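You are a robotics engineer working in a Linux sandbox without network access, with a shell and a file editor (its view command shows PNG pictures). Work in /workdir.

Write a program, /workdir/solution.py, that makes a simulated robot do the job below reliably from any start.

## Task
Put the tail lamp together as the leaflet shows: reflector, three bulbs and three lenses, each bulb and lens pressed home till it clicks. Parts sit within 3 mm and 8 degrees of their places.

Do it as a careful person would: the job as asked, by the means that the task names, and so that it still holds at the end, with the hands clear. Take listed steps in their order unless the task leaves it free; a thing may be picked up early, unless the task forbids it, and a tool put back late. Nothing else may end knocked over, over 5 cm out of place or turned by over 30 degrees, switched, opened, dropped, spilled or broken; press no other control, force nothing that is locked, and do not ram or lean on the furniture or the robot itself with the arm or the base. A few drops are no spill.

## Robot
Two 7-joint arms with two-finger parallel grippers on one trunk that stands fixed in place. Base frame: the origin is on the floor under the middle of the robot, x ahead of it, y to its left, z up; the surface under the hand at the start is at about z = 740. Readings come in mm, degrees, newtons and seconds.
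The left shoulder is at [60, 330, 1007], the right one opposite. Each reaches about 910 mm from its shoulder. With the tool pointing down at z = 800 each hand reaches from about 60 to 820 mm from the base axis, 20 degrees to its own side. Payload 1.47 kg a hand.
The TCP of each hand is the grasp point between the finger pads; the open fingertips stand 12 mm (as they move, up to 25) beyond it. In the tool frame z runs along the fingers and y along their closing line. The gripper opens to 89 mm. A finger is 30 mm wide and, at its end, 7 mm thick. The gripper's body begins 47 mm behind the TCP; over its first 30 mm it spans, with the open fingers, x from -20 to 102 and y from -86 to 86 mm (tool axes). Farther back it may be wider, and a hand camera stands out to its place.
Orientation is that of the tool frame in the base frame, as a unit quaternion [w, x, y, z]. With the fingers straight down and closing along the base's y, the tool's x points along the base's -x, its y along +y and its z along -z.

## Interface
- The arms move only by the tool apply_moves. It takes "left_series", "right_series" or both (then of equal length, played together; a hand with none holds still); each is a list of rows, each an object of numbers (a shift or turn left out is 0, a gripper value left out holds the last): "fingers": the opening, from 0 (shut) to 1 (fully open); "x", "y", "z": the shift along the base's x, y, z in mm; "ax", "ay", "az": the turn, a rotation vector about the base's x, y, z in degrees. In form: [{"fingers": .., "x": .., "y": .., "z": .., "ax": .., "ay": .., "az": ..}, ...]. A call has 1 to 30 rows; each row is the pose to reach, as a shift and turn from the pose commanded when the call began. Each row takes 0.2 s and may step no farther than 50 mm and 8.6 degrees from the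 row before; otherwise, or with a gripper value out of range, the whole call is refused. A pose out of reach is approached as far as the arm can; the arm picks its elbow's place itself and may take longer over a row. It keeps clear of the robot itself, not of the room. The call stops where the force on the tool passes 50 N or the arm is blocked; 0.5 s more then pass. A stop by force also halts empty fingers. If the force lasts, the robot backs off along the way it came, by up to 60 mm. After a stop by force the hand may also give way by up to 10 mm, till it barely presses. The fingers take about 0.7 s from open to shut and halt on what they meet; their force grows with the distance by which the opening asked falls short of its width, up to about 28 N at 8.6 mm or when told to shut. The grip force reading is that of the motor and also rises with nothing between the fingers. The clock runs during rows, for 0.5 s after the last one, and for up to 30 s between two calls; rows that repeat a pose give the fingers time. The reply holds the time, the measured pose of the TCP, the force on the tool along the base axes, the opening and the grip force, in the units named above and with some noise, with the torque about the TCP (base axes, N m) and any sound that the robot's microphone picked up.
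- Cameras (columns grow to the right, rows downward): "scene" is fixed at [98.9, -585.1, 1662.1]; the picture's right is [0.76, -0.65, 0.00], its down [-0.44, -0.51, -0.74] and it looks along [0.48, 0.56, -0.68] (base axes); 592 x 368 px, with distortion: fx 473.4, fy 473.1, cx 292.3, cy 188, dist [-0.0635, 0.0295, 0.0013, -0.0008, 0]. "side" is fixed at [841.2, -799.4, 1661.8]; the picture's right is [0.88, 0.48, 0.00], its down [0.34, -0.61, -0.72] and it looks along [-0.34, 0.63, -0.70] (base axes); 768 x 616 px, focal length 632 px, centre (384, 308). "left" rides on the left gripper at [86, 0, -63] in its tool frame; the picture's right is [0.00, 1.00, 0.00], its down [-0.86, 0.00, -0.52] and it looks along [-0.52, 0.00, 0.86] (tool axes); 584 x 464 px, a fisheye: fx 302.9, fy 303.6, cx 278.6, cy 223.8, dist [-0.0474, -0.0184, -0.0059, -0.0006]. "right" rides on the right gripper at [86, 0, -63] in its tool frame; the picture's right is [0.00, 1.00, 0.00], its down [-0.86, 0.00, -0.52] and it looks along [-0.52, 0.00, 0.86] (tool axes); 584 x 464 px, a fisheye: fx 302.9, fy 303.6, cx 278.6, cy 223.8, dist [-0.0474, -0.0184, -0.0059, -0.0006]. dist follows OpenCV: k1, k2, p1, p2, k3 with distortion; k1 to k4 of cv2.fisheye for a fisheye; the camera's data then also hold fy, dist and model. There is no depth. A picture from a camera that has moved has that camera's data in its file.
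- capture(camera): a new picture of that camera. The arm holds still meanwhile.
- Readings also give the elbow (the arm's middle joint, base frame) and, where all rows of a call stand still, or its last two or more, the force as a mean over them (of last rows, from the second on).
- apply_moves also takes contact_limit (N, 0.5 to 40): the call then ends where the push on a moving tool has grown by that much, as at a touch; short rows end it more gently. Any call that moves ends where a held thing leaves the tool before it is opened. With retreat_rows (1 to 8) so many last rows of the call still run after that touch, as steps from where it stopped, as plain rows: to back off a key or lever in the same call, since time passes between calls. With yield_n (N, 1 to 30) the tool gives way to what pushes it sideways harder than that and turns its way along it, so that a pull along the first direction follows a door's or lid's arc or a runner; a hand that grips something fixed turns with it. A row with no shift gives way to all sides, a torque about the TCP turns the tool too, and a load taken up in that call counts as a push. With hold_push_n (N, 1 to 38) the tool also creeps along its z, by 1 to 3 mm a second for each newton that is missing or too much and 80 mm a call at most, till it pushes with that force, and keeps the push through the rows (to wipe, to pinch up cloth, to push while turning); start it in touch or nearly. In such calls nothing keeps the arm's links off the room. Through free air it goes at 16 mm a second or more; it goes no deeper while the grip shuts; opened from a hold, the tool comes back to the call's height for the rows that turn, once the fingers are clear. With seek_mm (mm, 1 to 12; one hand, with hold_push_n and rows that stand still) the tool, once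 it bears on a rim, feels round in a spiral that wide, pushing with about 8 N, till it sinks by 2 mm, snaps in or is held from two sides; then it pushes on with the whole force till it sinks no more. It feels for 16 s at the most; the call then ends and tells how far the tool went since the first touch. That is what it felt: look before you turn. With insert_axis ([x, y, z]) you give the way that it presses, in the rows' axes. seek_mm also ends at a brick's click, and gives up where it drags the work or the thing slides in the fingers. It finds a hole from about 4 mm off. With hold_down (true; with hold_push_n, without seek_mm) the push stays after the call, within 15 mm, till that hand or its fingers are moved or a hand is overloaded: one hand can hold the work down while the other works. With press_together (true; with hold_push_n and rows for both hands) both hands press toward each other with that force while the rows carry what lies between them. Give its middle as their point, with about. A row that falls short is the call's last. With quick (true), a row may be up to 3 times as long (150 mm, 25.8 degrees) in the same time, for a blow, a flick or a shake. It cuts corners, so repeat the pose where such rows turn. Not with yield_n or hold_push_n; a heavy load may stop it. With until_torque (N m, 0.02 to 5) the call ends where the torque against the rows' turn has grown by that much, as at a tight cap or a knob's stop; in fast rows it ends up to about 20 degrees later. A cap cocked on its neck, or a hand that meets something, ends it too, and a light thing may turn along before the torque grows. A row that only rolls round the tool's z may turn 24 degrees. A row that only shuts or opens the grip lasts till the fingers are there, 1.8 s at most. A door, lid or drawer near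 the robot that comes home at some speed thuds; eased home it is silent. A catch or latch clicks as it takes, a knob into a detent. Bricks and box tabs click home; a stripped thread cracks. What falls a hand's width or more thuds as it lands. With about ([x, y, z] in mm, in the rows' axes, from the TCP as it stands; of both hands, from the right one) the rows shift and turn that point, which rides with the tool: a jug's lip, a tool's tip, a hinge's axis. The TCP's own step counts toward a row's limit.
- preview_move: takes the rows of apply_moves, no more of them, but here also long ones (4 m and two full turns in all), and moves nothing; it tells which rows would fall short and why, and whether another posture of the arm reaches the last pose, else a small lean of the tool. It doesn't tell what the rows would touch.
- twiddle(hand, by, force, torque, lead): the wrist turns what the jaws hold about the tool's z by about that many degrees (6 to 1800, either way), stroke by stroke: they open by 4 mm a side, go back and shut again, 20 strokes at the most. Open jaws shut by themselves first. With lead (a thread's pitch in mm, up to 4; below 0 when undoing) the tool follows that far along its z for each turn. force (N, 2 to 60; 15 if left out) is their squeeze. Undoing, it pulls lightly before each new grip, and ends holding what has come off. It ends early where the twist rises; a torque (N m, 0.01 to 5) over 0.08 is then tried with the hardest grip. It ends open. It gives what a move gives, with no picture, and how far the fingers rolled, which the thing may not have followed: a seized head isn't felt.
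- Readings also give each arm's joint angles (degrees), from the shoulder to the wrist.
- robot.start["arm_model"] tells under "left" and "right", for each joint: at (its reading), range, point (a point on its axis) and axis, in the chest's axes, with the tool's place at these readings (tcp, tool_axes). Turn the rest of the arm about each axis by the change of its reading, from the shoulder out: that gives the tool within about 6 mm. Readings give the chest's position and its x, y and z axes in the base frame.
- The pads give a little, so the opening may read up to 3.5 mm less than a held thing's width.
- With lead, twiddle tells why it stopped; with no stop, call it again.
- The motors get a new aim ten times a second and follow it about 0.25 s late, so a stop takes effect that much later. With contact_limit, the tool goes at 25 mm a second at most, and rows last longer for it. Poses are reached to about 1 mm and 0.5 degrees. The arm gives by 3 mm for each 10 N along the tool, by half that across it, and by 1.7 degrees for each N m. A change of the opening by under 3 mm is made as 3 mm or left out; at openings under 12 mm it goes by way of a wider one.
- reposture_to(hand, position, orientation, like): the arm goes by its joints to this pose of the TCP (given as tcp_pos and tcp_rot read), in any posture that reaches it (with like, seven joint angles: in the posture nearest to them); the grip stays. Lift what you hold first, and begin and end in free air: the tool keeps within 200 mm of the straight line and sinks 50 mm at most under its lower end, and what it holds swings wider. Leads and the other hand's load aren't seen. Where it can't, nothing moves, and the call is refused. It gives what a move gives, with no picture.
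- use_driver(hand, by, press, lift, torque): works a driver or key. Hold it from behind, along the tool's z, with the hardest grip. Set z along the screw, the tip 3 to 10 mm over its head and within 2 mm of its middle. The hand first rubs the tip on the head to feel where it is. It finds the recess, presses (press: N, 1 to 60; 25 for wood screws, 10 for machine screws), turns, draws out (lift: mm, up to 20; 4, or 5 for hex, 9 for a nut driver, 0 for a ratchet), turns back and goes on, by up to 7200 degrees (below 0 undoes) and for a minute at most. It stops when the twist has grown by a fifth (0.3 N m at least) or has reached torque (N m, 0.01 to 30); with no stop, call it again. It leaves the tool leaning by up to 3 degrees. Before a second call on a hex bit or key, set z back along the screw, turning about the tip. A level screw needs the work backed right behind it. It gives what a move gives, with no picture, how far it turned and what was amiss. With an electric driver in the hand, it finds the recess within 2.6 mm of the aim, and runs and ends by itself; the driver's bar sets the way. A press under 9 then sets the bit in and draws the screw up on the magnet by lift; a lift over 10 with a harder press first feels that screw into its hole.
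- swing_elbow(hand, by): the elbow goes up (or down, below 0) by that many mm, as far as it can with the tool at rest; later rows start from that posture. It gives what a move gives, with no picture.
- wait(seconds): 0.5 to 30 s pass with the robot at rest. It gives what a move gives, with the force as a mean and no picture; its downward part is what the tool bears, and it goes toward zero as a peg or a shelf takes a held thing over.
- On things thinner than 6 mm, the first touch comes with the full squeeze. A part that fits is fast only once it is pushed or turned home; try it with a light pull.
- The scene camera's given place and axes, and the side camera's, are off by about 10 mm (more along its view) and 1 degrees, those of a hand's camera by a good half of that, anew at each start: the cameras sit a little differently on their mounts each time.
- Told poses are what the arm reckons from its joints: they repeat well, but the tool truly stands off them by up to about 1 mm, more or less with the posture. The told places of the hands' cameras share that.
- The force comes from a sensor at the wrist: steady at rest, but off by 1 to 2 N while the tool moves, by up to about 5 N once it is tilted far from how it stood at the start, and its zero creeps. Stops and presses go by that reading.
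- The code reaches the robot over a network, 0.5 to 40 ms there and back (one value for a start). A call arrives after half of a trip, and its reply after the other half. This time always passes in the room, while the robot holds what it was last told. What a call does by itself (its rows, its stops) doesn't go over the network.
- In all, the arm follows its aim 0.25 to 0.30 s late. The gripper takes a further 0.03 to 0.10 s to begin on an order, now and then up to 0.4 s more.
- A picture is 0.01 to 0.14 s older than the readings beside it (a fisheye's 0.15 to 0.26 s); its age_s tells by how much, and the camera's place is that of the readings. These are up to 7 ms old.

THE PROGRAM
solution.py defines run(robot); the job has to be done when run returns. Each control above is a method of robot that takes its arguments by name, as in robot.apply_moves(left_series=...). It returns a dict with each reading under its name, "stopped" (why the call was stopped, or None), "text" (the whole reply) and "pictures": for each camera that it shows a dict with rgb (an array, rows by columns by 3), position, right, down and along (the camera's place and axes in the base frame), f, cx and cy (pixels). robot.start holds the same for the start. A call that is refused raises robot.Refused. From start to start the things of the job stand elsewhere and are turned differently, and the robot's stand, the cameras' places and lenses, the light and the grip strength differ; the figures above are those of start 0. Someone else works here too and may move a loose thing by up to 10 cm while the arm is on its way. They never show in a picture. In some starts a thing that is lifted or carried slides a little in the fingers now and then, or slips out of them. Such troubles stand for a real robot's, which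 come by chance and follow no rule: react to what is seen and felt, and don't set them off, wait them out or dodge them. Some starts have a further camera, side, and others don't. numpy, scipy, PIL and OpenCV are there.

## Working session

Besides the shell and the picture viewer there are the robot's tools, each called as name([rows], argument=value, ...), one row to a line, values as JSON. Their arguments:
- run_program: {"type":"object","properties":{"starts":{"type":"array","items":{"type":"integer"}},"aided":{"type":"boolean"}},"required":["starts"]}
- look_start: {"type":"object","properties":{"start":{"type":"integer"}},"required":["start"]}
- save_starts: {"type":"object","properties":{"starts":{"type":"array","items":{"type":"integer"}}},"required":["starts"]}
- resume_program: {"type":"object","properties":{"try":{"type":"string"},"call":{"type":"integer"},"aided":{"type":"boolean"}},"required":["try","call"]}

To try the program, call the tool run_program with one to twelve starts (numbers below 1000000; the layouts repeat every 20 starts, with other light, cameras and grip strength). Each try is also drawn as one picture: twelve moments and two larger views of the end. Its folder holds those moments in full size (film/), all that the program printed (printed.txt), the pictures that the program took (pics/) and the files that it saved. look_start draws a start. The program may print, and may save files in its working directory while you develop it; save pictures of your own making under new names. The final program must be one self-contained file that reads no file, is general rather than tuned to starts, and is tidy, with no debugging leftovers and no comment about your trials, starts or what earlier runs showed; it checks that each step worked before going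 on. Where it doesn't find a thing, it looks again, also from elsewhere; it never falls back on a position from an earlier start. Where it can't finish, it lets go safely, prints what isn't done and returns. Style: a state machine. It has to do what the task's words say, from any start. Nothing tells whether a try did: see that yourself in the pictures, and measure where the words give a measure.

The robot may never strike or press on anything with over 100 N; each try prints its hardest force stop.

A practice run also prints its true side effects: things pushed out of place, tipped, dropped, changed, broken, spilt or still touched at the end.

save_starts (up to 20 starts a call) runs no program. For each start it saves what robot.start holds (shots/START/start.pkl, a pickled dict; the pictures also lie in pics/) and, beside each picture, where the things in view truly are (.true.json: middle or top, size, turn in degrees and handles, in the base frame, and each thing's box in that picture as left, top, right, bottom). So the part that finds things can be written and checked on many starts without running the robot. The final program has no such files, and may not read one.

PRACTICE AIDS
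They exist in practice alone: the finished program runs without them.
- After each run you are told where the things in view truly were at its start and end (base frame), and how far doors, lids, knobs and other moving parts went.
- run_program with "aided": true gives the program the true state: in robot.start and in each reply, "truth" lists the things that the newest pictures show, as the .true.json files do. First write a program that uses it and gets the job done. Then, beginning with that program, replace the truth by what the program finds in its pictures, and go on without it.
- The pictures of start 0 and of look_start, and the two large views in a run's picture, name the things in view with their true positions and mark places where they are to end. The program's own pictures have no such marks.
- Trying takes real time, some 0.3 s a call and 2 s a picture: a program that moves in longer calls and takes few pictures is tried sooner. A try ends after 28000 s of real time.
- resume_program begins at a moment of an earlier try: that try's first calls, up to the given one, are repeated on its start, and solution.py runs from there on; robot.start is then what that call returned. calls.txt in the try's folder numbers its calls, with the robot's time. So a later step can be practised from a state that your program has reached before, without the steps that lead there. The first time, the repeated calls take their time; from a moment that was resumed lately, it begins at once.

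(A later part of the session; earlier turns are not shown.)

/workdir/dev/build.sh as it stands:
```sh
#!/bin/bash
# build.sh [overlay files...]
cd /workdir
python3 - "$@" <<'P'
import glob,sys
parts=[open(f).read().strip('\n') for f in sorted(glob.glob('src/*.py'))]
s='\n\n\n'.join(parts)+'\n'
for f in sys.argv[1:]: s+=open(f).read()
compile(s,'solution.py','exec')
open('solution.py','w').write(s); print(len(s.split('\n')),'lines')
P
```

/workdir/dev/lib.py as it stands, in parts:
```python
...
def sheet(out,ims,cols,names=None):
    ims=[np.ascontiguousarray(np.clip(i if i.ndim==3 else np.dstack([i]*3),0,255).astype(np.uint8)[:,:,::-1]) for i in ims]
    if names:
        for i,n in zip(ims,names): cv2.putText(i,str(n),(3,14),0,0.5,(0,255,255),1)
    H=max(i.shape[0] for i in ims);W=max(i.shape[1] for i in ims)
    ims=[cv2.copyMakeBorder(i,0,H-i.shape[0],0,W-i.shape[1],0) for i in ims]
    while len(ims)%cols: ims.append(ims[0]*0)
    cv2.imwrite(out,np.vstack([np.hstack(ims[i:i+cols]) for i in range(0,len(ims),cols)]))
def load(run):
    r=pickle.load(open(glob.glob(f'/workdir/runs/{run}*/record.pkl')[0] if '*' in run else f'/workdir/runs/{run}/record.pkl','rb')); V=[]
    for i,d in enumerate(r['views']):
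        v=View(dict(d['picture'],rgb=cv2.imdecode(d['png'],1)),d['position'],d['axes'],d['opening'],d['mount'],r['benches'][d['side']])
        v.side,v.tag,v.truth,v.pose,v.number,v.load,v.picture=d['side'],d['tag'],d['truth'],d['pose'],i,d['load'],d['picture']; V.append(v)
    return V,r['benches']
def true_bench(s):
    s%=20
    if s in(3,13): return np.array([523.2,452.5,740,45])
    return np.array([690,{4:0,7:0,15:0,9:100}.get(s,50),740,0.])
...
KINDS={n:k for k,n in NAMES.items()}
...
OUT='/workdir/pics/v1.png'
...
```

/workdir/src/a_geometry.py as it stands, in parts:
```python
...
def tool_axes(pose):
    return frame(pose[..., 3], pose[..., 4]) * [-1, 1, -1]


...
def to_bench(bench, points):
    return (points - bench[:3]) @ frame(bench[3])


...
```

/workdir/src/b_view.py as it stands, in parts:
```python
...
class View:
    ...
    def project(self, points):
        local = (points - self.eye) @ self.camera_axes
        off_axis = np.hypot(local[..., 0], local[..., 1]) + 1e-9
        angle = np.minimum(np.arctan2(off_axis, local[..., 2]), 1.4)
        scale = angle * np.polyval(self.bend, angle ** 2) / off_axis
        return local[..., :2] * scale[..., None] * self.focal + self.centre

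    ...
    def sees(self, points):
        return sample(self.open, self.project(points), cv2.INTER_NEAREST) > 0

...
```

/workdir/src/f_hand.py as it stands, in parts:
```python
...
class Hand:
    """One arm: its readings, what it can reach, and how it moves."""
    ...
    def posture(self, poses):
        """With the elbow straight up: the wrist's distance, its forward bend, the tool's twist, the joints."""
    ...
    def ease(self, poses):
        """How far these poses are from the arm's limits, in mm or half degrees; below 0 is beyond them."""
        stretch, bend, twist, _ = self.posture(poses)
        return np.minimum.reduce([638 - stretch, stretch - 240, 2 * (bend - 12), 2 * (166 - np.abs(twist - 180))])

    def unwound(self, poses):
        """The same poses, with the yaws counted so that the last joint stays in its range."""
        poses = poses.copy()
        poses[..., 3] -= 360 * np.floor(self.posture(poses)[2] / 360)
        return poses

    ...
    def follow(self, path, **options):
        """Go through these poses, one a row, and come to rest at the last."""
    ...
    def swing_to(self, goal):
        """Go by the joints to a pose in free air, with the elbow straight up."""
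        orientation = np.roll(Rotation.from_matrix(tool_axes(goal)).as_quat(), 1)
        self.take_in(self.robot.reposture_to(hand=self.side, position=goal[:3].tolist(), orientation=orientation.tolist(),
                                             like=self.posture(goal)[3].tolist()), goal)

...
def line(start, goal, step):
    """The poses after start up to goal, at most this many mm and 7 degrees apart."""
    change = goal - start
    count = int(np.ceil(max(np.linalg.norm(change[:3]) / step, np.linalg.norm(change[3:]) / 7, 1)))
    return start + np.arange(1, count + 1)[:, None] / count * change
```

```bash
cd /workdir && cat dev/overlay.py dev/lib.py dev/t12.py dev/t14.py dev/t23.py dev/t24.py; ls runs; ls runs/013_start5; ls runs/013_start5/* | head -40
```

```text
# ======== development overlay ========
import pickle, sys, time
np.set_printoptions(suppress=True, linewidth=200, precision=2)
RECORD = []
_view = Hand.view
def _rec_view(self):
    v = _view(self)
    f = sys._getframe(1); names = []
    while f and len(names) < 4: names.append(f.f_code.co_name); f = f.f_back
    RECORD.append(dict(side=self.side, picture={k: x for k, x in self.picture.items() if k != 'rgb'}, png=cv2.imencode('.png', v.rgb)[1],
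                       position=v.position, axes=v.axes, opening=v.opening, mount=self.mount, tag='/'.join(names), pose=self.pose.copy(),
                       truth=self.robot.truth, load=None if self.load is None else (self.load.kind.name, self.load.foot.copy(), self.load.axes.copy())))
    v.number = len(RECORD) - 1
    return v
Hand.view = _rec_view
class Proxy:
    def __init__(s, r): s.r = r; s.start = r.start; s.Refused = r.Refused; s.truth = r.start.get('truth'); s.n = 0; s.t0 = time.time(); s.log = open('log.txt', 'w')
    def __getattr__(s, name):
        def call(**kw):
            if s.n > 750 or time.time() - s.t0 > 1700: raise SystemError('development cap')
            rep = getattr(s.r, name)(**kw); s.n += 1
            if name == 'capture':
                s.truth = rep.get('truth'); print(s.n, 'capture', len(RECORD), file=s.log); return rep
            side = s.side = kw.get('hand') or ('left' if 'left_series' in kw else 'right' if 'right_series' in kw else getattr(s, '__dict__').get('side', 'left'))
            f = sys._getframe(1); names = []
            while f and len(names) < 5: names.append(f.f_code.co_name); f = f.f_back
            extra = [l for l in rep['text'].split('\n') if not l.startswith(('left', 'right', 'chest', 'clock')) and 'changed by as much' not in l]
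            g = lambda k: np.array(rep[side + '_' + k])
            print(s.n, rep['clock'], '/'.join(n for n in names if n not in ('send', 'run', 'follow', '_rec_view', '<module>')), side[0], g('tcp_pos'), 'F', g('force'), 'M', g('moment'), 'w', g('width'), 'j', g('joint angles').round().astype(int), extra or '', file=s.log, flush=True)
            return rep
        return call
def NOTE(*a):
    print('   #', *[np.round(x, 2) if isinstance(x, (float, np.ndarray)) else x for x in a], file=PROXY.log, flush=True)
def TRUE_YAW(part):
    T = [t for v in RECORD for t in v['truth'] or [] if 'bulb' in t['name'] and np.linalg.norm(part.foot[:2] - t['centre'][:2]) < 6]
    return wrap(part.yaw - T[-1]['yaw'], 180) if T else None
def run(robot):
    global PROXY
    PROXY = p = Proxy(robot); job = Assembly(p); t = time.time()
    try: job.run()
    finally:
        pickle.dump(dict(views=RECORD, benches={h.side: h.bench for h in job.hands}), open('record.pkl', 'wb'))
        print('calls', p.n, 'views', len(RECORD), 'real', round(time.time() - t))
import glob,pickle,json,sys,time
for f in sorted(glob.glob('/workdir/src/*.py')): exec(compile(open(f).read(),f,'exec'))
def start_view(d,h):
    q=d[h+'_tcp_rot']
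    return View(d['pictures'][h],np.array(d[h+'_tcp_pos']),Rotation.from_quat([*q[1:],q[0]]).as_matrix(),d[h+'_width'],np.zeros(6))
def sheet(out,ims,cols,names=None):
    ims=[np.ascontiguousarray(np.clip(i if i.ndim==3 else np.dstack([i]*3),0,255).astype(np.uint8)[:,:,::-1]) for i in ims]
    if names:
        for i,n in zip(ims,names): cv2.putText(i,str(n),(3,14),0,0.5,(0,255,255),1)
    H=max(i.shape[0] for i in ims);W=max(i.shape[1] for i in ims)
    ims=[cv2.copyMakeBorder(i,0,H-i.shape[0],0,W-i.shape[1],0) for i in ims]
    while len(ims)%cols: ims.append(ims[0]*0)
    cv2.imwrite(out,np.vstack([np.hstack(ims[i:i+cols]) for i in range(0,len(ims),cols)]))
def load(run):
    r=pickle.load(open(glob.glob(f'/workdir/runs/{run}*/record.pkl')[0] if '*' in run else f'/workdir/runs/{run}/record.pkl','rb')); V=[]
    for i,d in enumerate(r['views']):
        v=View(dict(d['picture'],rgb=cv2.imdecode(d['png'],1)),d['position'],d['axes'],d['opening'],d['mount'],r['benches'][d['side']])
        v.side,v.tag,v.truth,v.pose,v.number,v.load,v.picture=d['side'],d['tag'],d['truth'],d['pose'],i,d['load'],d['picture']; V.append(v)
    return V,r['benches']
def true_bench(s):
    s%=20
    if s in(3,13): return np.array([523.2,452.5,740,45])
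    return np.array([690,{4:0,7:0,15:0,9:100}.get(s,50),740,0.])
np.set_printoptions(suppress=True,precision=2,linewidth=200)
SURVEYS=[r[14:] for r in sorted(glob.glob('/workdir/runs/011_*'))]+['012_start0','012_start1','012_start2','010_start0','010_start8','010_start13','009_start4']
def survey(run):
    V,B=load(run); s=int(run.split('start')[1]); T={}
    for v in V[:20]:
        for t in v.truth or []: T[(t['name'],tuple(t['centre']))]=t
    V=V[:next((i for i,v in enumerate(V) if 'approach' in v.tag),len(V))]; V=[v for v in V if 'calibrate' in v.tag or 'survey' in v.tag]
    for v in V: v.open=v.unhidden()
    return V,B['left'],list(T.values()),s
NAMES={REFLECTOR:'reflector bowl',STOP_BULB:'stop lamp bulb',TAIL_LENS:'tail lamp lens',INDICATOR_BULB:'indicator bulb',INDICATOR_LENS:'indicator lens',HOLDER:'bulb holder'}
KINDS={n:k for k,n in NAMES.items()}
def true_part(t): k=KINDS[t['name']]; return Part(k,np.array([*t['centre'][:2],740.]),frame(t['yaw']))
def crop(v,p,size=240,edges=True,img=None,pad=1.35):
    pts,px,n=outline(v,p,64); c=(px.min(0)+px.max(0))/2; r=max((px.max(0)-px.min(0)).max()/2*pad,14); k=size/(2*r)
    M=np.array([[k,0,size/2-k*c[0]],[0,k,size/2-k*c[1]]]); im=cv2.warpAffine(v.rgb if img is None else np.dstack([np.clip(img,0,255).astype(np.uint8)]*3),M,(size,size),flags=cv2.INTER_CUBIC)
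    off,sl=find_edges(p.kind.stain(v),px,n,4,p.kind is not REFLECTOR)
    for q,e,s in zip(px,px+off[:,None]*n,sl):
        cv2.circle(im,tuple((M@[*q,1]).round().astype(int).tolist()),1,(0,255,0),-1)
        if edges and s>p.kind.depth/10: cv2.circle(im,tuple((M@[*e,1]).round().astype(int).tolist()),1,(0,120,255),-1)
    return im
OUT='/workdir/pics/v1.png'
def inspections(runs):
    """(run, kind, true part, views) for each inspection."""
    R=[]
    for run in runs:
        V,B=load(run); group=[]
        for i,v in enumerate(V):
            if 'inspect' in v.tag: group.append(v); continue
            if group:
                T=[t for w in V[i-len(group):i+1] for t in w.truth or [] if t['name'] in('stop lamp bulb','indicator bulb') and t['centre'][2]<770]
                if T and 'approach' in v.tag:
                    t=min(T,key=lambda t:np.linalg.norm(v.position[:2]-t['centre'][:2])); p=true_part(t); p.foot[2]=group[0].bench[2]
                    R.append((run,p.kind,p,group))
                group=[]
    return R
class Rb: pass
def offline_job(run, upto=None):
    """An Assembly that knows what the run's first survey showed."""
    V,B=load(run); s=int(run.split('start')[1])%20
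    r=Rb(); r.start=pickle.load(open(f'/workdir/shots/{s}/start.pkl','rb')); j=Assembly(r)
    for h in j.hands:
        h.bench=B[h.side]; m=[v for v in V if v.side==h.side]
        if m: h.mount=m[0].mount
    j.workers=[h for h in j.hands if h.bench is not None]; j.bench=j.workers[0].bench
    S=survey(run)[0]; j.fixtures=find_leaflet(S,j.bench)
    L=pickle.load(open('/workdir/dev/layouts.pkl','rb'))[s]
    j.parts=[true_part(t) for t in L if t['name'] in KINDS and t['name']!='bulb holder']+[Part(HOLDER,from_bench(true_bench(s),np.array([[-105,-170,0.]]))[0],frame(j.bench[3]+90))]
    return j,V
from lib import *
NAMES={REFLECTOR:'reflector bowl',STOP_BULB:'stop lamp bulb',TAIL_LENS:'tail lamp lens',INDICATOR_BULB:'indicator bulb',INDICATOR_LENS:'indicator lens',HOLDER:'bulb holder'}
if __name__=='__main__':
  for run in SURVEYS:
    V,b,T,s=survey(run); t0=time.time()
    obs=lamp_blocks(b); L=find_leaflet(V,b); obs+=L
    tl=[t for t in T if t['name']=='lamp leaflet']; o=''
    if L and tl: oo='leaf %.2f %s %.0f'%(DEBUG[-1],(np.array(tl[0]['centre'])-L[0].foot)[:2]@frame(L[0].yaw)[:2,:2].round(3),wrap(L[0].yaw-tl[0]['yaw']-90))
    for k,n in((TAIL_LENS,1),(INDICATOR_LENS,2),(HOLDER,1),(REFLECTOR,1),(STOP_BULB,1),(INDICATOR_BULB,2)):
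        P=find_parts(V,b,k,n,obs); obs+=[p.block() for p in P]; tr=[t for t in T if t['name']==NAMES[k]]
        good={};bad=0
        for rank,(p,m) in enumerate(DEBUG[-1]):
            d=[np.linalg.norm(p.foot[:2]-t['centre'][:2]) for t in tr]; i=np.argmin(d)
            if d[i]<5:
                if m>good.get(i,(0,))[0]: good[i]=(m,d[i],rank)
            elif distance_to(obs[1:],p.foot+8*UP)>4: bad=max(bad,m)
        o+=' | '+' '.join('%.2f/%.1f#%d'%g for g in good.values())+(' MISS' if len(good)<n else '')+' x%.2f'%bad
    print(s,o,'%.1fs'%(time.time()-t0))
from lib import *
L=pickle.load(open('dev/layouts.pkl','rb'))
class Rb: pass
r=Rb(); r.start=pickle.load(open(f'shots/0/start.pkl','rb')); H=[Hand(r,'left'),Hand(r,'right')]
rng=np.random.default_rng(int(sys.argv[1])); move=len(sys.argv)>2
for s in range(20):
    b=true_bench(s); P=[true_part(t) for t in L[s] if t['name'] in KINDS and t['name']!='bulb holder']
    fix=[Part(HOLDER,from_bench(b,np.array([[-105,-170,0.]]))[0],frame(b[3]+90)).block(),Slope(from_bench(b,np.array([[165,20,0.]]))[0],b[3]-5,215)]+work_bounds(b)
    sup=lamp_blocks(b); o=''; t=time.time()
    for k,ys in((REFLECTOR,[0]),(STOP_BULB,[0]),(INDICATOR_BULB,[100,-100]),(TAIL_LENS,[0]),(INDICATOR_LENS,[100,-100])):
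        Q=sorted([p for p in P if p.kind is k],key=lambda p:-to_bench(b,p.foot)[1])
        for p,y in zip(Q,ys):
            P.remove(p); oth=fix+[q.block() for q in P]
            if move:
                for _ in range(50):
                    f=p.foot+level(rng.uniform(0,360))*rng.uniform(30,100); l=to_bench(b,f)
                    if distance_to(oth+sup[1:],f+UP)>k.radius+np.hypot(*k.half)+12 and l[0]>-170 and l[1]>-320: p=Part(k,f,frame(rng.uniform(0,360))); break
            g=Part(k,from_bench(b,np.array([[0,y,k.home]]))[0],frame(b[3]+90))
            G=plan_grasp(H,p,g,sup,oth,k.keyed); sup=sup+[g.block()]
            o+=' | '+('NONE%s'%p.foot[:2].round() if G is None else '%s%+3.0f %3.0f>%3.0f %2.0f'%(G.hand.side[0],G.pick[4],G.hand.posture(G.pick)[2],G.hand.posture(G.place)[2],G.merit))
    print('%2d'%s,o)
print(time.time()-t)
from lib import *
# changes of the truth through a run
for run in sys.argv[1:]:
    V,B=load(run); known=[]
    for v in V:
        for t in v.truth or []:
            if t['name'] not in KINDS: continue
            key=(t['name'],tuple(t['centre']),t['tilt'])
            if not any(k[0]==key[0] and np.linalg.norm(np.subtract(k[1],key[1]))<3 and abs(k[2]-key[2])<4 for k in known):
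                known.append(key)
                if v.number>18 and not v.load and not 'check' in v.tag: print(run,v.number,v.tag[:22],v.position,t['name'],t['centre'],t['yaw'],t['tilt'])
from lib import *
for run,at in(('013_start6',(548,-16)),('013_start13',(656,167)),('013_start15',(540,-36))):
    j,V=offline_job(run); bulb=min(j.parts,key=lambda p:np.linalg.norm(p.foot[:2]-at)); hand=j.nearest_hand(bulb.foot)
    spots = ring(bulb.foot + 1.5 * UP, bulb.kind.blade / 2 + 2, 4)[0]
    poses, sights = hand.viewpoints(bulb.foot + 4 * UP, spots, j.obstacles(bulb) + work_bounds(j.bench),(14, 20, 27, 34), (110, 140, 175, 220), 10)
    costs = sights[:, 1] / 10 + sights[:, 2] / 50 + np.abs(sights[:, 3]) / 100 + np.abs(poses[:, 4]) / 100
    costs[bulb.block().distance(from_tool(poses, hand_shape(FULL_OPENING))).min(1) < 15] = np.inf
    chosen = []
    while len(chosen) < 4 and np.isfinite(costs).any():
        chosen.append(costs.argmin()); apart = sights[:, 0] - sights[chosen[-1], 0]
        costs += 3 * np.exp(-(wrap(apart, 180) / 30) ** 2); costs[np.abs(wrap(apart)) < 20] = np.inf
    print(run,hand.side)
    for c in chosen: print(poses[c],sights[c],hand.posture(poses[c])[3].round(),hand.ease(poses[c]).round(), hand.posture(poses[c]+[0,0,60,0,0])[3].round())
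print(hand.robot.start['arm_model']['left']['range'])
002_start0
003_start0
004_start0
005_start0
006_start0
007_start0
008_start0
008_start3
009_start0
009_start4
010_start0
010_start1
010_start10
010_start13
010_start2
010_start5
010_start6
010_start7
010_start8
010_start9
011_start1
011_start10
011_start2
011_start3
011_start5
011_start6
011_start7
011_start9
012_start0
012_start1
012_start2
012_start4
013_start10
013_start11
013_start12
013_start13
013_start14
013_start15
013_start4
013_start5
013_start6
013_start7
013_start8
013_start9
calls.txt
film
film.png
log.txt
pics
printed.txt
record.pkl
solution.py
runs/013_start5/calls.txt
runs/013_start5/film.png
runs/013_start5/log.txt
runs/013_start5/printed.txt
runs/013_start5/record.pkl
runs/013_start5/solution.py

runs/013_start5/film:
00_0s.png
01_19s.png
02_47s.png
03_67s.png
04_101s.png
05_121s.png
06_152s.png
07_186s.png
08_231s.png
09_282s.png
10_349s.png
11_409s.png

runs/013_start5/pics:
000_left.json
000_left.png
000_right.json
000_right.png
000_scene.json
000_scene.png
000_side.json
000_side.png
003_left.json
003_left.png
008_right.json
008_right.png
011_right.json
011_right.png
015_right.json
015_right.png
018_right.json
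018_right.png
```

```bash
cd /workdir && cat runs/013_start5/printed.txt runs/013_start9/printed.txt; python3 dev/t23.py 013_start5 013_start9 013_start4 013_start8 013_start11 013_start14 013_start12 013_start7 013_start10; cat > dev/t25.py <<'E'
from lib import *
for run in sys.argv[1:]:
    V,B=load(run)
    for v in V:
        print(v.number,v.side,v.tag[:30],v.pose.round(),[(t['centre'],t['yaw'],t['tilt']) for t in v.truth or [] if t['name']=='stop lamp bulb'])
    print([t for t in V[-1].truth if 'bulb' in t['name']][:2])
E
python3 dev/t25.py 013_start5 | head -60
```

```text
inspect: the stop bulb is no longer where it stood
choose: the stop bulb isn't found
choose: the stop bulb isn't found
choose: the stop bulb isn't found
choose: the stop bulb isn't found
calls 224 views 62 real 577
inspect: the stop bulb is no longer where it stood
choose: the stop bulb isn't found
choose: the stop bulb isn't found
choose: the stop bulb isn't found
choose: the stop bulb isn't found
calls 218 views 62 real 594
013_start5 25 inspect/run/run/<modul [577.2  -3.2 798.5] stop lamp bulb [572.0, 74.0, 749.0] 146.0 87
013_start9 25 inspect/run/run/<modul [582.  327.4 769.5] stop lamp bulb [616.0, 233.0, 750.0] -156.0 93
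013_start4 62 sight_part/reach/run/r [ 692.8 -206.9  820.9] indicator lens [656.0, -252.0, 765.0] 122.0 0
013_start14 38 inspect/run/run/<modul [ 701.8 -230.6  771.6] indicator lens [790.0, -64.0, 765.0] -114.0 0
013_start12 20 sight_part/reach/run/r [724.6 262.  787.7] reflector bowl [706.0, 351.0, 748.0] -15.0 0
0 left find_lamp/run/run/<module> [494. 170. 980.  -0.  15.] [([600.0, 8.0, 758.0], -51.0, 0)]
1 right look_like/look_round/calibrate [684.  13. 971.  60.  20.] [([600.0, 8.0, 758.0], -51.0, 0)]
2 right look_like/look_round/calibrate [657.  13. 913.  96.  -0.] [([600.0, 8.0, 758.0], -51.0, 0)]
3 right look_like/look_round/calibrate [703.  48. 920. 168. -20.] [([600.0, 8.0, 758.0], -51.0, 0)]
4 right look_like/look_round/calibrate [689.  30. 917. 228. -30.] [([600.0, 8.0, 758.0], -51.0, 0)]
5 right look_like/look_round/calibrate [705.  45. 920. 252. -20.] [([600.0, 8.0, 758.0], -51.0, 0)]
6 right look_like/look_round/calibrate [651.  23. 913. 324.  -0.] [([600.0, 8.0, 758.0], -51.0, 0)]
7 left look_like/look_round/calibrate [649.  51. 972.   0.  20.] [([600.0, 8.0, 758.0], -51.0, 0)]
8 left look_like/look_round/calibrate [630.  50. 914.  60.   0.] [([600.0, 8.0, 758.0], -51.0, 0)]
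9 left look_like/look_round/calibrate [710.  74. 932.  96. -10.] [([600.0, 8.0, 758.0], -51.0, 0)]
10 left look_like/look_round/calibrate [667.  54. 918. 168. -30.] [([600.0, 8.0, 758.0], -51.0, 0)]
11 left look_like/look_round/calibrate [686.  18. 932. 216. -10.] [([600.0, 8.0, 758.0], -51.0, 0)]
12 left look_like/look_round/calibrate [650.  93. 913. 252.  -0.] [([600.0, 8.0, 758.0], -51.0, 0)]
13 left look_like/look_round/survey/ru [669. 291. 928.  36.  10.] [([600.0, 8.0, 758.0], -51.0, 0)]
14 left look_like/look_round/survey/ru [645. 300. 930. 180. -20.] [([600.0, 8.0, 758.0], -51.0, 0)]
15 left look_like/look_round/survey/ru [678. 324. 912. 276.   0.] [([600.0, 8.0, 758.0], -51.0, 0)]
16 right look_like/look_round/survey/ru [ 670. -211.  928.   48.   10.] [([600.0, 8.0, 758.0], -51.0, 0)]
17 right look_like/look_round/survey/ru [ 645. -208.  930.  192.  -20.] [([600.0, 8.0, 758.0], -51.0, 0)]
18 right look_like/look_round/survey/ru [ 672. -178.  912.  288.   -0.] [([600.0, 8.0, 758.0], -51.0, 0)]
19 left sight_part/approach/run/run [693. 269. 849.  23.   5.] [([600.0, 8.0, 758.0], -51.0, 0)]
20 left sight_part/reach/run/run [693. 269. 789.  23.   5.] [([600.0, 8.0, 758.0], -51.0, 0)]
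21 left sight_part/reach/run/run [693. 268. 770.  23.   5.] [([600.0, 8.0, 758.0], -51.0, 0)]
22 left grip/run/run/<module> [693. 268. 770.  23.   5.] [([600.0, 8.0, 758.0], -51.0, 0)]
23 left carry/run/run/<module> [690.  50. 839.  23.   5.] [([600.0, 8.0, 758.0], -51.0, 0)]
24 left check/run/run/<module> [690.  49. 886.  23.   6.] [([600.0, 8.0, 758.0], -51.0, 0)]
25 left inspect/run/run/<module> [577.  -3. 798.  24.  40.] [([572.0, 74.0, 749.0], 146.0, 87)]
26 left look_like/look_round/survey/ru [678. 323. 912. 276.  -0.] [([572.0, 74.0, 749.0], 146.0, 87)]
27 left look_like/look_round/survey/ru [646. 299. 930. 180. -20.] [([572.0, 74.0, 749.0], 146.0, 87)]
28 left look_like/look_round/survey/ru [669. 292. 928.  36.  10.] [([572.0, 74.0, 749.0], 146.0, 87)]
29 left look_like/look_round/survey/ru [692.  70. 911. 240.  -0.] [([572.0, 74.0, 749.0], 146.0, 87)]
30 left look_like/look_round/survey/ru [648.  64. 930. 156. -20.] [([572.0, 74.0, 749.0], 146.0, 87)]
31 left look_like/look_round/survey/ru [666.  47. 928.  12.  10.] [([572.0, 74.0, 749.0], 146.0, 87)]
32 right look_like/look_round/survey/ru [ 670. -211.  928.   48.   10.] [([572.0, 74.0, 749.0], 146.0, 87)]
33 right look_like/look_round/survey/ru [ 645. -208.  930.  192.  -20.] [([572.0, 74.0, 749.0], 146.0, 87)]
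34 right look_like/look_round/survey/ru [ 672. -177.  912.  288.   -0.] [([572.0, 74.0, 749.0], 146.0, 87)]
35 left look_like/look_round/survey/ru [678. 323. 912. 276.  -0.] [([572.0, 74.0, 749.0], 146.0, 87)]
36 left look_like/look_round/survey/ru [646. 299. 930. 180. -20.] [([572.0, 74.0, 749.0], 146.0, 87)]
37 left look_like/look_round/survey/ru [669. 291. 928.  36.  10.] [([572.0, 74.0, 749.0], 146.0, 87)]
38 left look_like/look_round/survey/ru [692.  70. 912. 240.  -0.] [([572.0, 74.0, 749.0], 146.0, 87)]
39 left look_like/look_round/survey/ru [648.  64. 930. 156. -20.] [([572.0, 74.0, 749.0], 146.0, 87)]
40 left look_like/look_round/survey/ru [666.  47. 928.  12.  10.] [([572.0, 74.0, 749.0], 146.0, 87)]
41 right look_like/look_round/survey/ru [ 670. -211.  928.   48.   10.] [([572.0, 74.0, 749.0], 146.0, 87)]
42 right look_like/look_round/survey/ru [ 646. -207.  930.  192.  -20.] [([572.0, 74.0, 749.0], 146.0, 87)]
43 right look_like/look_round/survey/ru [ 672. -178.  912.  288.    0.] [([572.0, 74.0, 749.0], 146.0, 87)]
44 left look_like/look_round/survey/ru [678. 323. 912. 276.   0.] [([572.0, 74.0, 749.0], 146.0, 87)]
45 left look_like/look_round/survey/ru [645. 300. 930. 180. -20.] [([572.0, 74.0, 749.0], 146.0, 87)]
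46 left look_like/look_round/survey/ru [669. 291. 928.  36.  10.] [([572.0, 74.0, 749.0], 146.0, 87)]
47 left look_like/look_round/survey/ru [692.  70. 912. 240.  -0.] [([572.0, 74.0, 749.0], 146.0, 87)]
48 left look_like/look_round/survey/ru [648.  64. 929. 156. -20.] [([572.0, 74.0, 749.0], 146.0, 87)]
49 left look_like/look_round/survey/ru [666.  47. 928.  12.  10.] [([572.0, 74.0, 749.0], 146.0, 87)]
50 right look_like/look_round/survey/ru [ 670. -212.  928.   48.   10.] [([572.0, 74.0, 749.0], 146.0, 87)]
51 right look_like/look_round/survey/ru [ 646. -208.  930.  192.  -20.] [([572.0, 74.0, 749.0], 146.0, 87)]
52 right look_like/look_round/survey/ru [ 672. -178.  913.  288.   -0.] [([572.0, 74.0, 749.0], 146.0, 87)]
53 left look_like/look_round/survey/ru [678. 323. 913. 276.  -0.] [([572.0, 74.0, 749.0], 146.0, 87)]
54 left look_like/look_round/survey/ru [646. 300. 930. 180. -20.] [([572.0, 74.0, 749.0], 146.0, 87)]
55 left look_like/look_round/survey/ru [669. 291. 929.  36.  10.] [([572.0, 74.0, 749.0], 146.0, 87)]
56 left look_like/look_round/survey/ru [693.  70. 913. 240.  -0.] [([572.0, 74.0, 749.0], 146.0, 87)]
57 left look_like/look_round/survey/ru [648.  64. 930. 156. -20.] [([572.0, 74.0, 749.0], 146.0, 87)]
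58 left look_like/look_round/survey/ru [666.  47. 929.  12.  10.] [([572.0, 74.0, 749.0], 146.0, 87)]
59 right look_like/look_round/survey/ru [ 671. -211.  928.   48.   10.] [([572.0, 74.0, 749.0], 146.0, 87)]
```

```bash
cd /workdir && cat > dev/t26.py <<'E'
from lib import *
ims=[]
for run,c in(('013_start5',[572,74,749]),('013_start9',[616,233,750])):
    V,B=load(run)
    for v in V[25:35]:
        p=v.project(np.array([c],float))[0]
        if not v.sees(np.array([c],float))[0]: continue
        r=45*300/np.linalg.norm(v.eye-c); k=260/(2*r)
        M=np.array([[k,0,130-k*p[0]],[0,k,130-k*p[1]]]); ims.append(cv2.warpAffine(v.rgb,M,(260,260),flags=cv2.INTER_CUBIC))
    print([t for t in V[27].truth if 'bulb' in t['name']][:2])
sheet(OUT,ims,6)
E
python3 dev/t26.py; grep -n "" runs/013_start5/log.txt | sed -n 88,112p | cut -c1-220
```

```text
[{'name': 'stop lamp bulb', 'centre': [572.0, 74.0, 749.0], 'size': [20.0, 20.0, 37.0], 'yaw': 146.0, 'tilt': 87, 'foot_top_z': [734.0, 764.0]}, {'name': 'indicator bulb', 'centre': [797.0, -89.0, 755.0], 'size': [15.0, 15.0, 31.0], 'yaw': -155.0, 'tilt': 0, 'foot_top_z': [740.0, 771.0]}]
[{'name': 'stop lamp bulb', 'centre': [616.0, 233.0, 750.0], 'size': [20.0, 20.0, 37.0], 'yaw': -156.0, 'tilt': 93, 'foot_top_z': [736.0, 764.0]}, {'name': 'indicator bulb', 'centre': [567.0, 91.0, 755.0], 'size': [15.0, 15.0, 31.0], 'yaw': 33.0, 'tilt': 0, 'foot_top_z': [740.0, 771.0]}]
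88:84 128.9 sink/touch_down/seat l [689.6  49.5 825. ] F [-0.5 -0.3  0.1] M [ 0.03 -0.01  0.  ] w 43.5 j [  25   50    0   67   -5   60 -130] 
89:   # touch (0, 0) 0 9.4 [-0.09  0.03  9.4 ]
90:85 130.8 nudge/lean/seat l [689.7  49.1 823.1] F [-0.6 -0.1 -0.2] M [ 0.   -0.01  0.  ] w 43.5 j [  25   50    0   67   -5   59 -130] 
91:86 132.0 nudge/lean/seat l [689.6  49.4 821.1] F [-0.2 -0.4  0.2] M [0.06 0.01 0.01] w 43.5 j [  25   50    0   67   -5   59 -130] 
92:87 133.1 nudge/lean/seat l [689.6  49.4 818.7] F [ 0.  -0.1 -0.1] M [ 0.04  0.   -0.01] w 43.5 j [  25   51    0   67   -5   59 -130] 
93:88 134.3 nudge/lean/seat l [689.5  49.3 815.7] F [-0.1 -0.2  0.2] M [0.05 0.   0.  ] w 43.5 j [  25   51    0   67   -5   58 -130] 
94:89 135.4 nudge/lean/seat l [689.5  49.3 815.7] F [-1.4  0.2  3. ] M [0.09 0.05 0.02] w 43.5 j [  25   51    0   67   -5   58 -130] 
95:90 136.6 nudge/lean/seat l [689.4  49.3 815.7] F [ 1.  -0.2  3.4] M [0.07 0.02 0.  ] w 43.5 j [  25   51    0   68   -5   58 -130] 
96:91 137.7 nudge/lean/seat l [689.3  49.3 815.7] F [0.5 0.  4.7] M [ 0.1   0.05 -0.01] w 43.5 j [  25   51    0   68   -5   58 -130] 
97:   # leaned 0.1
98:   # pressed reflector False [0.1 0.  5.1] 0.1 [-0.27 -0.15  0.1 ]
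99:92 138.7 relax/press l [689.5  49.2 816.2] F [ 0.1 -0.1 -0.6] M [0.02 0.   0.01] w 43.5 j [  25   51    0   68   -5   58 -130] 
100:93 139.6 open_to/release l [689.5  49.2 816.3] F [ 0.1 -0.1 -0.3] M [ 0.03 -0.01  0.01] w 55.5 j [  25   51    0   68   -5   58 -130] 
101:94 142.0 rise/release l [689.8  49.3 886.2] F [-0.2  0.  -0.3] M [ 0.03 -0.04  0.01] w 55.5 j [  25   46    1   64   -6   66 -130] 
102:95 143.1 open_to/release l [689.8  49.3 886.2] F [-0.2  0.   0. ] M [ 0.02 -0.04  0.  ] w 88.8 j [  25   46    1   64   -6   66 -130] 
103:96 144.1 view/check l [689.8  49.4 886.2] F [-0.1 -0.1 -0.1] M [ 0.04 -0.03  0.  ] w 88.8 j [  25   46    1   64   -6   66 -130] 
104:97 capture 24
105:   # check [ 0.35 -0.25  0.  ] 0.89
106:98 148.1 swing_to/travel/inspect l [576.8  -2.7 838.4] F [0.1 0.  0. ] M [ 0.01 -0.01  0.02] w 88.8 j [ 42  30   0 106 -60  43 -69] 
107:99 149.2 travel/inspect l [577.2  -3.2 798.2] F [-0.2 -0.2 -0.3] M [ 0.05 -0.06  0.02] w 88.8 j [ 42  34  -1 105 -63  41 -64] 
108:100 150.3 view/inspect l [577.2  -3.2 798.5] F [-0.3 -0.1 -0.1] M [ 0.03 -0.06 -0.01] w 88.8 j [ 42  34  -1 105 -63  41 -64] 
109:101 capture 25
110:   # low [-0.06 -0.18  0.  ] 0.16
111:102 152.0 rise/recover l [577.3  -2.8 869.2] F [ 0.3 -0.3 -0.2] M [0.05 0.   0.03] w 88.8 j [ 41  26   2 106 -57  45 -73] 
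112:103 152.7 open_to/recover l [577.4  -2.8 869.1] F [ 0.3 -0.3 -0.2] M [0.04 0.01 0.03] w 88.8 j [ 41  26   2 106 -57  45 -73] 
```

View /workdir/pics/v1.png

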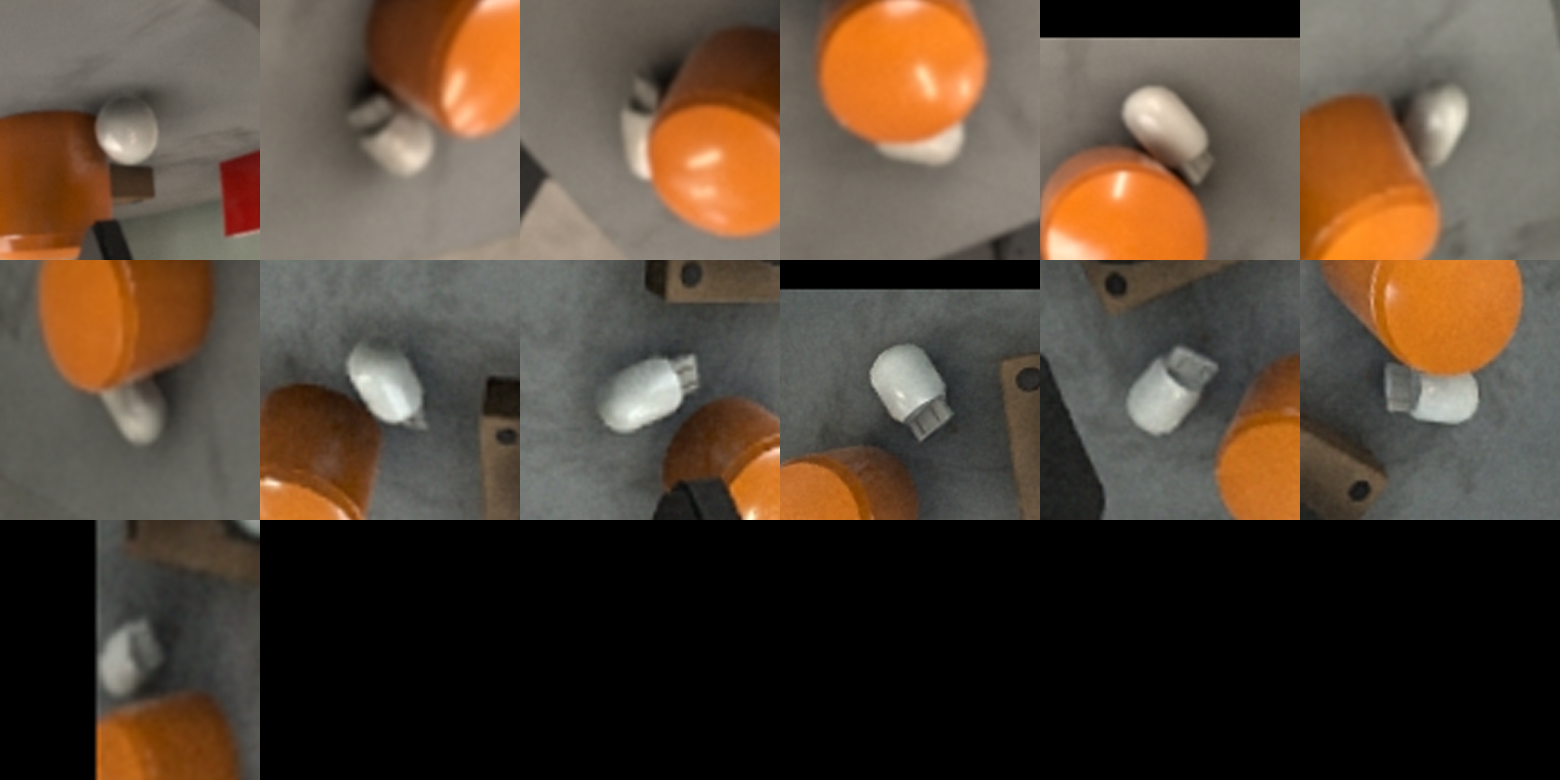

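```bash
cd /workdir && grep -n "inspect" runs/013_start9/log.txt | cut -c1-200 | head; python3 dev/t25.py 013_start9 | sed -n 24,27p; sed -n 96,102p runs/013_start5/calls.txt | cut -c1-300; cat > solution.py <<'E'
def run(robot):
    for k in range(3):
        for cam in ("scene","left"):
            r = robot.capture(camera=cam)
            print([(t['centre'], t['yaw'], t['tilt']) for t in r.get('truth') or [] if t['name']=='stop lamp bulb'])
        r = robot.wait(seconds=0.5); print(r['clock'], r['left_tcp_pos'])
E
```

```text
99:92 146.5 swing_to/travel/inspect l [581.5 327.5 829.6] F [-0.7  0.3 -0.6] M [ 0.   -0.11 -0.05] w 88.8 j [  8  17   0 124 -49  38 -72] 
100:93 147.9 travel/inspect l [582.1 327.4 769.3] F [-0.3 -0.5 -0.4] M [ 0.08 -0.06 -0.01] w 88.8 j [  9  25  -3 123 -56  32 -64] 
101:94 148.9 view/inspect l [582.  327.4 769.5] F [-0.5 -0.3 -0.3] M [ 0.05 -0.08 -0.02] w 88.8 j [  9  25  -2 123 -56  32 -64] 
23 left carry/run/run/<module> [690. 100. 839.  30.   5.] [([581.0, 325.0, 758.0], 171.0, 0)]
24 left check/run/run/<module> [690.  99. 885.  30.   5.] [([581.0, 325.0, 758.0], 171.0, 0)]
25 left inspect/run/run/<module> [582. 327. 770.  60.  30.] [([616.0, 233.0, 750.0], -156.0, 93)]
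26 left look_like/look_round/survey/ru [678. 374. 912. 276.  -0.] [([616.0, 233.0, 750.0], -156.0, 93)]
96 144.1 s wait
97 144.2 s capture
98 148.1 s reposture_to
99 149.2 s apply_moves
100 150.3 s wait
101 150.3 s capture
102 152.0 s apply_moves
```

resume_program(try="013_start5", call=98, aided=true)

```text
start 5: the program ran to its end; ended at 151 s after 9 calls; force stops 0; side effects: none; picture: runs/014_start5/film.png
truly, at the start (base frame, mm): reflector bowl middle [693.0, 270.0, 748.0], turned 151.0 degrees; stop lamp bulb middle [600.0, 8.0, 758.0], turned -51.0 degrees; tail lamp lens middle [606.0, 280.0, 765.0], turned 88.0 degrees; indicator bulb middle [797.0, -89.0, 755.0], turned -155.0 degrees; indicator bulb middle [740.0, -216.0, 755.0], turned 178.0 degrees; indicator lens middle [608.0, 64.0, 765.0], turned -86.0 degrees; indicator lens middle [679.0, -194.0, 765.0], turned -163.0 degrees; distance tube middle [660.0, -855.0, 762.0], turned -90.0 degrees; bright drive sprocket middle [720.0, -515.0, 757.0], turned -90.0 degrees; sprocket board middle [720.0, -515.0, 747.0], turned -90.0 degrees; bulb holder middle [585.0, -120.0, 748.0], turned -90.0 degrees
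truly, at the end (base frame, mm): reflector bowl middle [691.0, 50.0, 794.0], turned 150.0 degrees; stop lamp bulb middle [600.0, 8.0, 758.0], turned -51.0 degrees; tail lamp lens middle [606.0, 280.0, 765.0], turned 88.0 degrees; indicator bulb middle [797.0, -89.0, 755.0], turned -155.0 degrees; indicator bulb middle [740.0, -216.0, 755.0], turned 178.0 degrees; indicator lens middle [608.0, 64.0, 765.0], turned -86.0 degrees; indicator lens middle [679.0, -194.0, 765.0], turned -163.0 degrees; bulb holder middle [585.0, -120.0, 748.0], turned -90.0 degrees; bright drive sprocket middle [720.0, -515.0, 757.0], turned -90.0 degrees; lamp leaflet middle [952.0, 50.0, 873.0], turned -98.0 degrees; sprocket board middle [720.0, -515.0, 747.0], turned -90.0 degrees
[([600.0, 8.0, 758.0], -51.0, 0)]
[([600.0, 8.0, 758.0], -51.0, 0)]
149.2 [576.7, -2.8, 838.4]
[([600.0, 8.0, 758.0], -51.0, 0)]
[([600.0, 8.0, 758.0], -51.0, 0)]
150.3 [576.7, -2.8, 838.4]
[([600.0, 8.0, 758.0], -51.0, 0)]
[([600.0, 8.0, 758.0], -51.0, 0)]
151.4 [576.7, -2.8, 838.3]
```

```bash
cd /workdir && cat > solution.py <<'E'
def run(robot):
    def show(r0):
        r = robot.capture(camera="scene")
        print(r0['clock'], r0['left_tcp_pos'], r0['left_force'], [(t['centre'], t['yaw'], t['tilt']) for t in r.get('truth') or [] if t['name']=='stop lamp bulb'])
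    for k in range(8):
        show(robot.apply_moves(left_series=[{"z": -5}]))
    for k in range(2):
        show(robot.wait(seconds=0.5))
E
```

```text
(no output)
```

resume_program(try="013_start5", call=98, aided=true)

```text
start 5: the program ran to its end; ended at 157 s after 20 calls; force stops 0; side effects: none; picture: runs/015_start5/film.png
truly, at the start (base frame, mm): reflector bowl middle [693.0, 270.0, 748.0], turned 151.0 degrees; stop lamp bulb middle [600.0, 8.0, 758.0], turned -51.0 degrees; tail lamp lens middle [606.0, 280.0, 765.0], turned 88.0 degrees; indicator bulb middle [797.0, -89.0, 755.0], turned -155.0 degrees; indicator bulb middle [740.0, -216.0, 755.0], turned 178.0 degrees; indicator lens middle [608.0, 64.0, 765.0], turned -86.0 degrees; indicator lens middle [679.0, -194.0, 765.0], turned -163.0 degrees; distance tube middle [660.0, -855.0, 762.0], turned -90.0 degrees; bright drive sprocket middle [720.0, -515.0, 757.0], turned -90.0 degrees; sprocket board middle [720.0, -515.0, 747.0], turned -90.0 degrees; bulb holder middle [585.0, -120.0, 748.0], turned -90.0 degrees
truly, at the end (base frame, mm): reflector bowl middle [691.0, 50.0, 794.0], turned 150.0 degrees; stop lamp bulb middle [572.0, 74.0, 749.0], turned 146.0 degrees; tail lamp lens middle [606.0, 280.0, 765.0], turned 88.0 degrees; indicator bulb middle [797.0, -89.0, 755.0], turned -155.0 degrees; indicator bulb middle [740.0, -216.0, 755.0], turned 178.0 degrees; indicator lens middle [608.0, 64.0, 765.0], turned -86.0 degrees; indicator lens middle [679.0, -194.0, 765.0], turned -163.0 degrees; bulb holder middle [585.0, -120.0, 748.0], turned -90.0 degrees; bright drive sprocket middle [720.0, -515.0, 757.0], turned -90.0 degrees; lamp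 leaflet middle [952.0, 50.0, 873.0], turned -98.0 degrees; sprocket board middle [720.0, -515.0, 747.0], turned -90.0 degrees
148.8 [576.6, -2.9, 833.2] [0.1, -0.1, 0.2] [([600.0, 8.0, 758.0], -51.0, 0)]
149.6 [576.8, -3.0, 827.9] [-0.1, -0.2, -0.3] [([600.0, 8.0, 758.0], -51.0, 0)]
150.4 [576.9, -3.2, 823.2] [0.1, 0.0, -0.3] [([567.0, 54.0, 759.0], 43.0, 144)]
151.2 [577.2, -3.3, 818.6] [0.0, -0.3, -0.1] [([572.0, 74.0, 749.0], 146.0, 87)]
152.0 [577.2, -3.5, 813.7] [0.0, -0.5, 0.1] [([572.0, 74.0, 749.0], 146.0, 87)]
152.8 [577.1, -3.5, 808.6] [-0.1, -0.1, 0.0] [([572.0, 74.0, 749.0], 146.0, 87)]
153.6 [577.0, -3.5, 803.3] [0.2, 0.0, -0.1] [([572.0, 74.0, 749.0], 146.0, 87)]
154.4 [577.0, -3.4, 798.1] [-0.4, -0.4, -0.1] [([572.0, 74.0, 749.0], 146.0, 87)]
155.4 [576.7, -2.9, 798.1] [-0.5, -0.4, -0.5] [([572.0, 74.0, 749.0], 146.0, 87)]
156.5 [576.7, -2.9, 798.0] [-0.4, -0.5, -0.4] [([572.0, 74.0, 749.0], 146.0, 87)]
```

```bash
cd /workdir && for s in 6 13 15; do echo == $s; head -3 runs/013_start$s/printed.txt | cut -c1-300; grep -n -B3 -m1 "recover" runs/013_start$s/log.txt | cut -c1-170; grep -i -m2 "refus" runs/013_start$s/calls.txt; done; python3 - <<'E'
import sys; sys.path.insert(0,'dev')
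from lib import *
L=pickle.load(open('dev/layouts.pkl','rb'))
P=np.array([[s,*to_bench(true_bench(s),np.array(t['centre'],float))[:2]] for s in range(20) for t in L[s] if t['name'] in KINDS and t['name']!='bulb holder'])
print(P[:,1:].min(0),P[:,1:].max(0))
print(P[np.isin(P[:,0],(3,13))].round())
H=np.histogram2d(P[:,1],P[:,2],[np.arange(-150,151,30),np.arange(-320,361,40)])[0]; print(H.astype(int))
print(pickle.load(open('shots/0/start.pkl','rb'))['arm_model']['left']['range'],pickle.load(open('shots/0/start.pkl','rb'))['arm_model']['right']['range'])
E
```

```text
== 6
inspect: it found no way there; nothing moved
inspect: it found no way there; nothing moved
inspect: it found no way there; nothing moved
193-166 capture 36
194-   # low [-0.63 -1.29  0.  ] 0.88
195-167 239.0 travel/inspect r [548.1 -14.7 816.6] F [ 0.7  0.7 -0.1] M [-0.09  0.09 -0.05] w 88.8 j [ 43  60   2  52 -26  99 -37] 
196:168 240.4 rise/recover r [548.2 -14.3 870.8] F [ 0.8  0.5 -0.5] M [-0.09  0.09 -0.05] w 88.8 j [ 43  58   1  48 -26 105 -40] 
== 13
inspect: it found no way there; nothing moved
inspect: it found no way there; nothing moved
inspect: it found no way there; nothing moved
204-174 232.7 view/check l [453.1 524.1 893.3] F [-0.2 -0.2 -0.2] M [ 0.02 -0.02  0.  ] w 88.8 j [-25   0  -1 130   0  50 -70] 
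205-175 capture 38
206-   # check [0.28 0.72 0.  ] 0.94
207:176 235.6 rise/recover l [453.2 524.3 903.3] F [-0.3 -0.5 -0.1] M [ 0.06 -0.04  0.  ] w 88.8 j [-25  -1  -1 130   0  52 -70] 
== 15
inspect: it found no way there; nothing moved
inspect: it found no way there; nothing moved
inspect: it found no way there; nothing moved
175-155 capture 35
176-   # low [-0.38  0.81  0.  ] 0.78
177-156 218.8 travel/inspect r [538.9 -35.2 837.1] F [ 0.  -1.7 -0.1] M [ 0.17  0.01 -0.01] w 88.7 j [ 44  46   0  75 -30  87 -42] 
178:157 219.9 rise/recover r [538.6 -35.2 869.5] F [-0.3 -2.2  0.1] M [ 0.25 -0.03  0.01] w 88.7 j [ 44  44   0  74 -30  90 -44] 
[-167. -313.] [193.25 376.68]
[[   3.  -58.  202.]
 [   3.  -80.   44.]
 [   3.  -13.  377.]
 [   3.   98.  -98.]
 [   3. -124.   42.]
 [   3.  193. -219.]
 [   3.    0. -209.]
 [  13.   58.  218.]
 [  13.   80.   25.]
 [  13. -107.  104.]
 [  13. -119.  -15.]
 [  13. -108. -296.]
 [  13.   98.  -89.]
 [  13.   48. -274.]]
[[2 0 0 0 0 0 1 3 3 2 2 0 1 0 0 0 0]
 [3 0 0 0 0 0 1 2 5 4 4 2 0 3 0 2 0]
 [2 0 0 0 0 0 1 2 2 1 1 0 1 3 1 0 1]
 [2 1 2 1 0 0 1 0 0 0 0 0 0 2 1 1 0]
 [1 3 4 1 0 0 0 0 0 0 0 0 0 2 0 0 0]
 [1 0 5 0 1 0 0 0 0 0 0 0 1 4 1 1 0]
 [0 2 5 3 0 0 0 0 0 0 0 0 0 3 2 0 0]
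 [1 1 2 1 2 2 1 3 2 0 0 1 0 1 1 0 0]
 [1 0 0 0 2 2 1 2 0 0 0 0 0 0 0 0 0]
 [0 0 0 0 0 0 0 0 0 0 0 0 0 0 0 0 0]]
[[-175.0, 175.0], [-116.0, 118.0], [-175.0, 175.0], [-3.0, 181.0], [-175.0, 175.0], [-95.0, 178.0], [-175.0, 175.0]] [[-175.0, 175.0], [-116.0, 118.0], [-175.0, 175.0], [-3.0, 181.0], [-175.0, 175.0], [-95.0, 178.0], [-175.0, 175.0]]
```

```bash
cd /workdir && cat > /tmp/ov.py <<'E'

def run(robot):
    import pickle
    hand = Hand(robot, "right"); hand.pose = hand.unwound(hand.pose[None])[0]; hand.aim = hand.pose
    np.set_printoptions(suppress=True, precision=1, linewidth=200)
    print(hand.pose, hand.joints)
    for yaw, pitch in ((324,40),(324,35),(312,40),(300,40),(324,30),(336,40),(348,40)):
        goal = np.r_[hand.pose[:3], yaw, pitch]
        turn = Rotation.from_matrix(tool_axes(goal) @ hand.axes.T).as_rotvec(degrees=True)
        r = robot.preview_move(right_series=[dict(zip(("ax","ay","az"), turn.tolist()))])
        print(yaw, pitch, hand.posture(goal)[3], hand.ease(goal), r['text'][:260].replace('\n',' | '))
    goal = np.r_[hand.pose[:3], 324, 40]
    try: hand.swing_to(goal); print('swing ok')
    except robot.Refused as e: print('refused', e)
    try: hand.follow(line(hand.aim, goal, 15)); print(hand.pose, hand.joints)
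    except Exception as e: print(e, hand.pose, hand.joints)
E
dev/build.sh /tmp/ov.py
```

```text
1365 lines
```

resume_program(try="013_start6", call=167)

```text
start 6: the program crashed; ended at 239 s after 0 calls; force stops 0; side effects: none; picture: runs/016_start6/film.png
truly, at the start (base frame, mm): reflector bowl middle [592.0, 116.0, 748.0], turned -53.0 degrees; stop lamp bulb middle [660.0, -197.0, 758.0], turned 62.0 degrees; tail lamp lens middle [707.0, 308.0, 765.0], turned 59.0 degrees; indicator bulb middle [548.0, -16.0, 755.0], turned -109.0 degrees; indicator bulb middle [659.0, -153.0, 755.0], turned 20.0 degrees; indicator lens middle [730.0, -168.0, 765.0], turned 10.0 degrees; indicator lens middle [767.0, -45.0, 765.0], turned -28.0 degrees; bulb holder middle [585.0, -120.0, 748.0], turned -90.0 degrees
truly, at the end (base frame, mm): reflector bowl middle [690.0, 50.0, 794.0], turned -53.0 degrees; stop lamp bulb middle [690.0, 50.0, 806.0], turned 92.0 degrees; tail lamp lens middle [707.0, 308.0, 765.0], turned 59.0 degrees; indicator bulb middle [548.0, -16.0, 755.0], turned -109.0 degrees; indicator bulb middle [659.0, -153.0, 755.0], turned 20.0 degrees; indicator lens middle [730.0, -168.0, 765.0], turned 10.0 degrees; indicator lens middle [767.0, -45.0, 765.0], turned -28.0 degrees; bulb holder middle [585.0, -120.0, 748.0], turned -90.0 degrees; lamp leaflet middle [940.0, 132.0, 873.0], turned -82.0 degrees
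Traceback (most recent call last):
  File "solution.py", line 1352, in run
    hand = Hand(robot, "right"); hand.pose = hand.unwound(hand.pose[None])[0]; hand.aim = hand.pose
  File "solution.py", line 749, in __init__
    self.picture = start["pictures"][side]
                   ~~~~~~~~~~~~~~~~~^^^^^^
KeyError: 'right'
```

```bash
cd /workdir && sed -i 's|    import pickle|    import pickle; robot.start = {**pickle.load(open("/workdir/shots/6/start.pkl","rb")), **{k:v for k,v in robot.start.items() if k!="pictures"}}|' /tmp/ov.py && dev/build.sh /tmp/ov.py
```

```text
1365 lines
```

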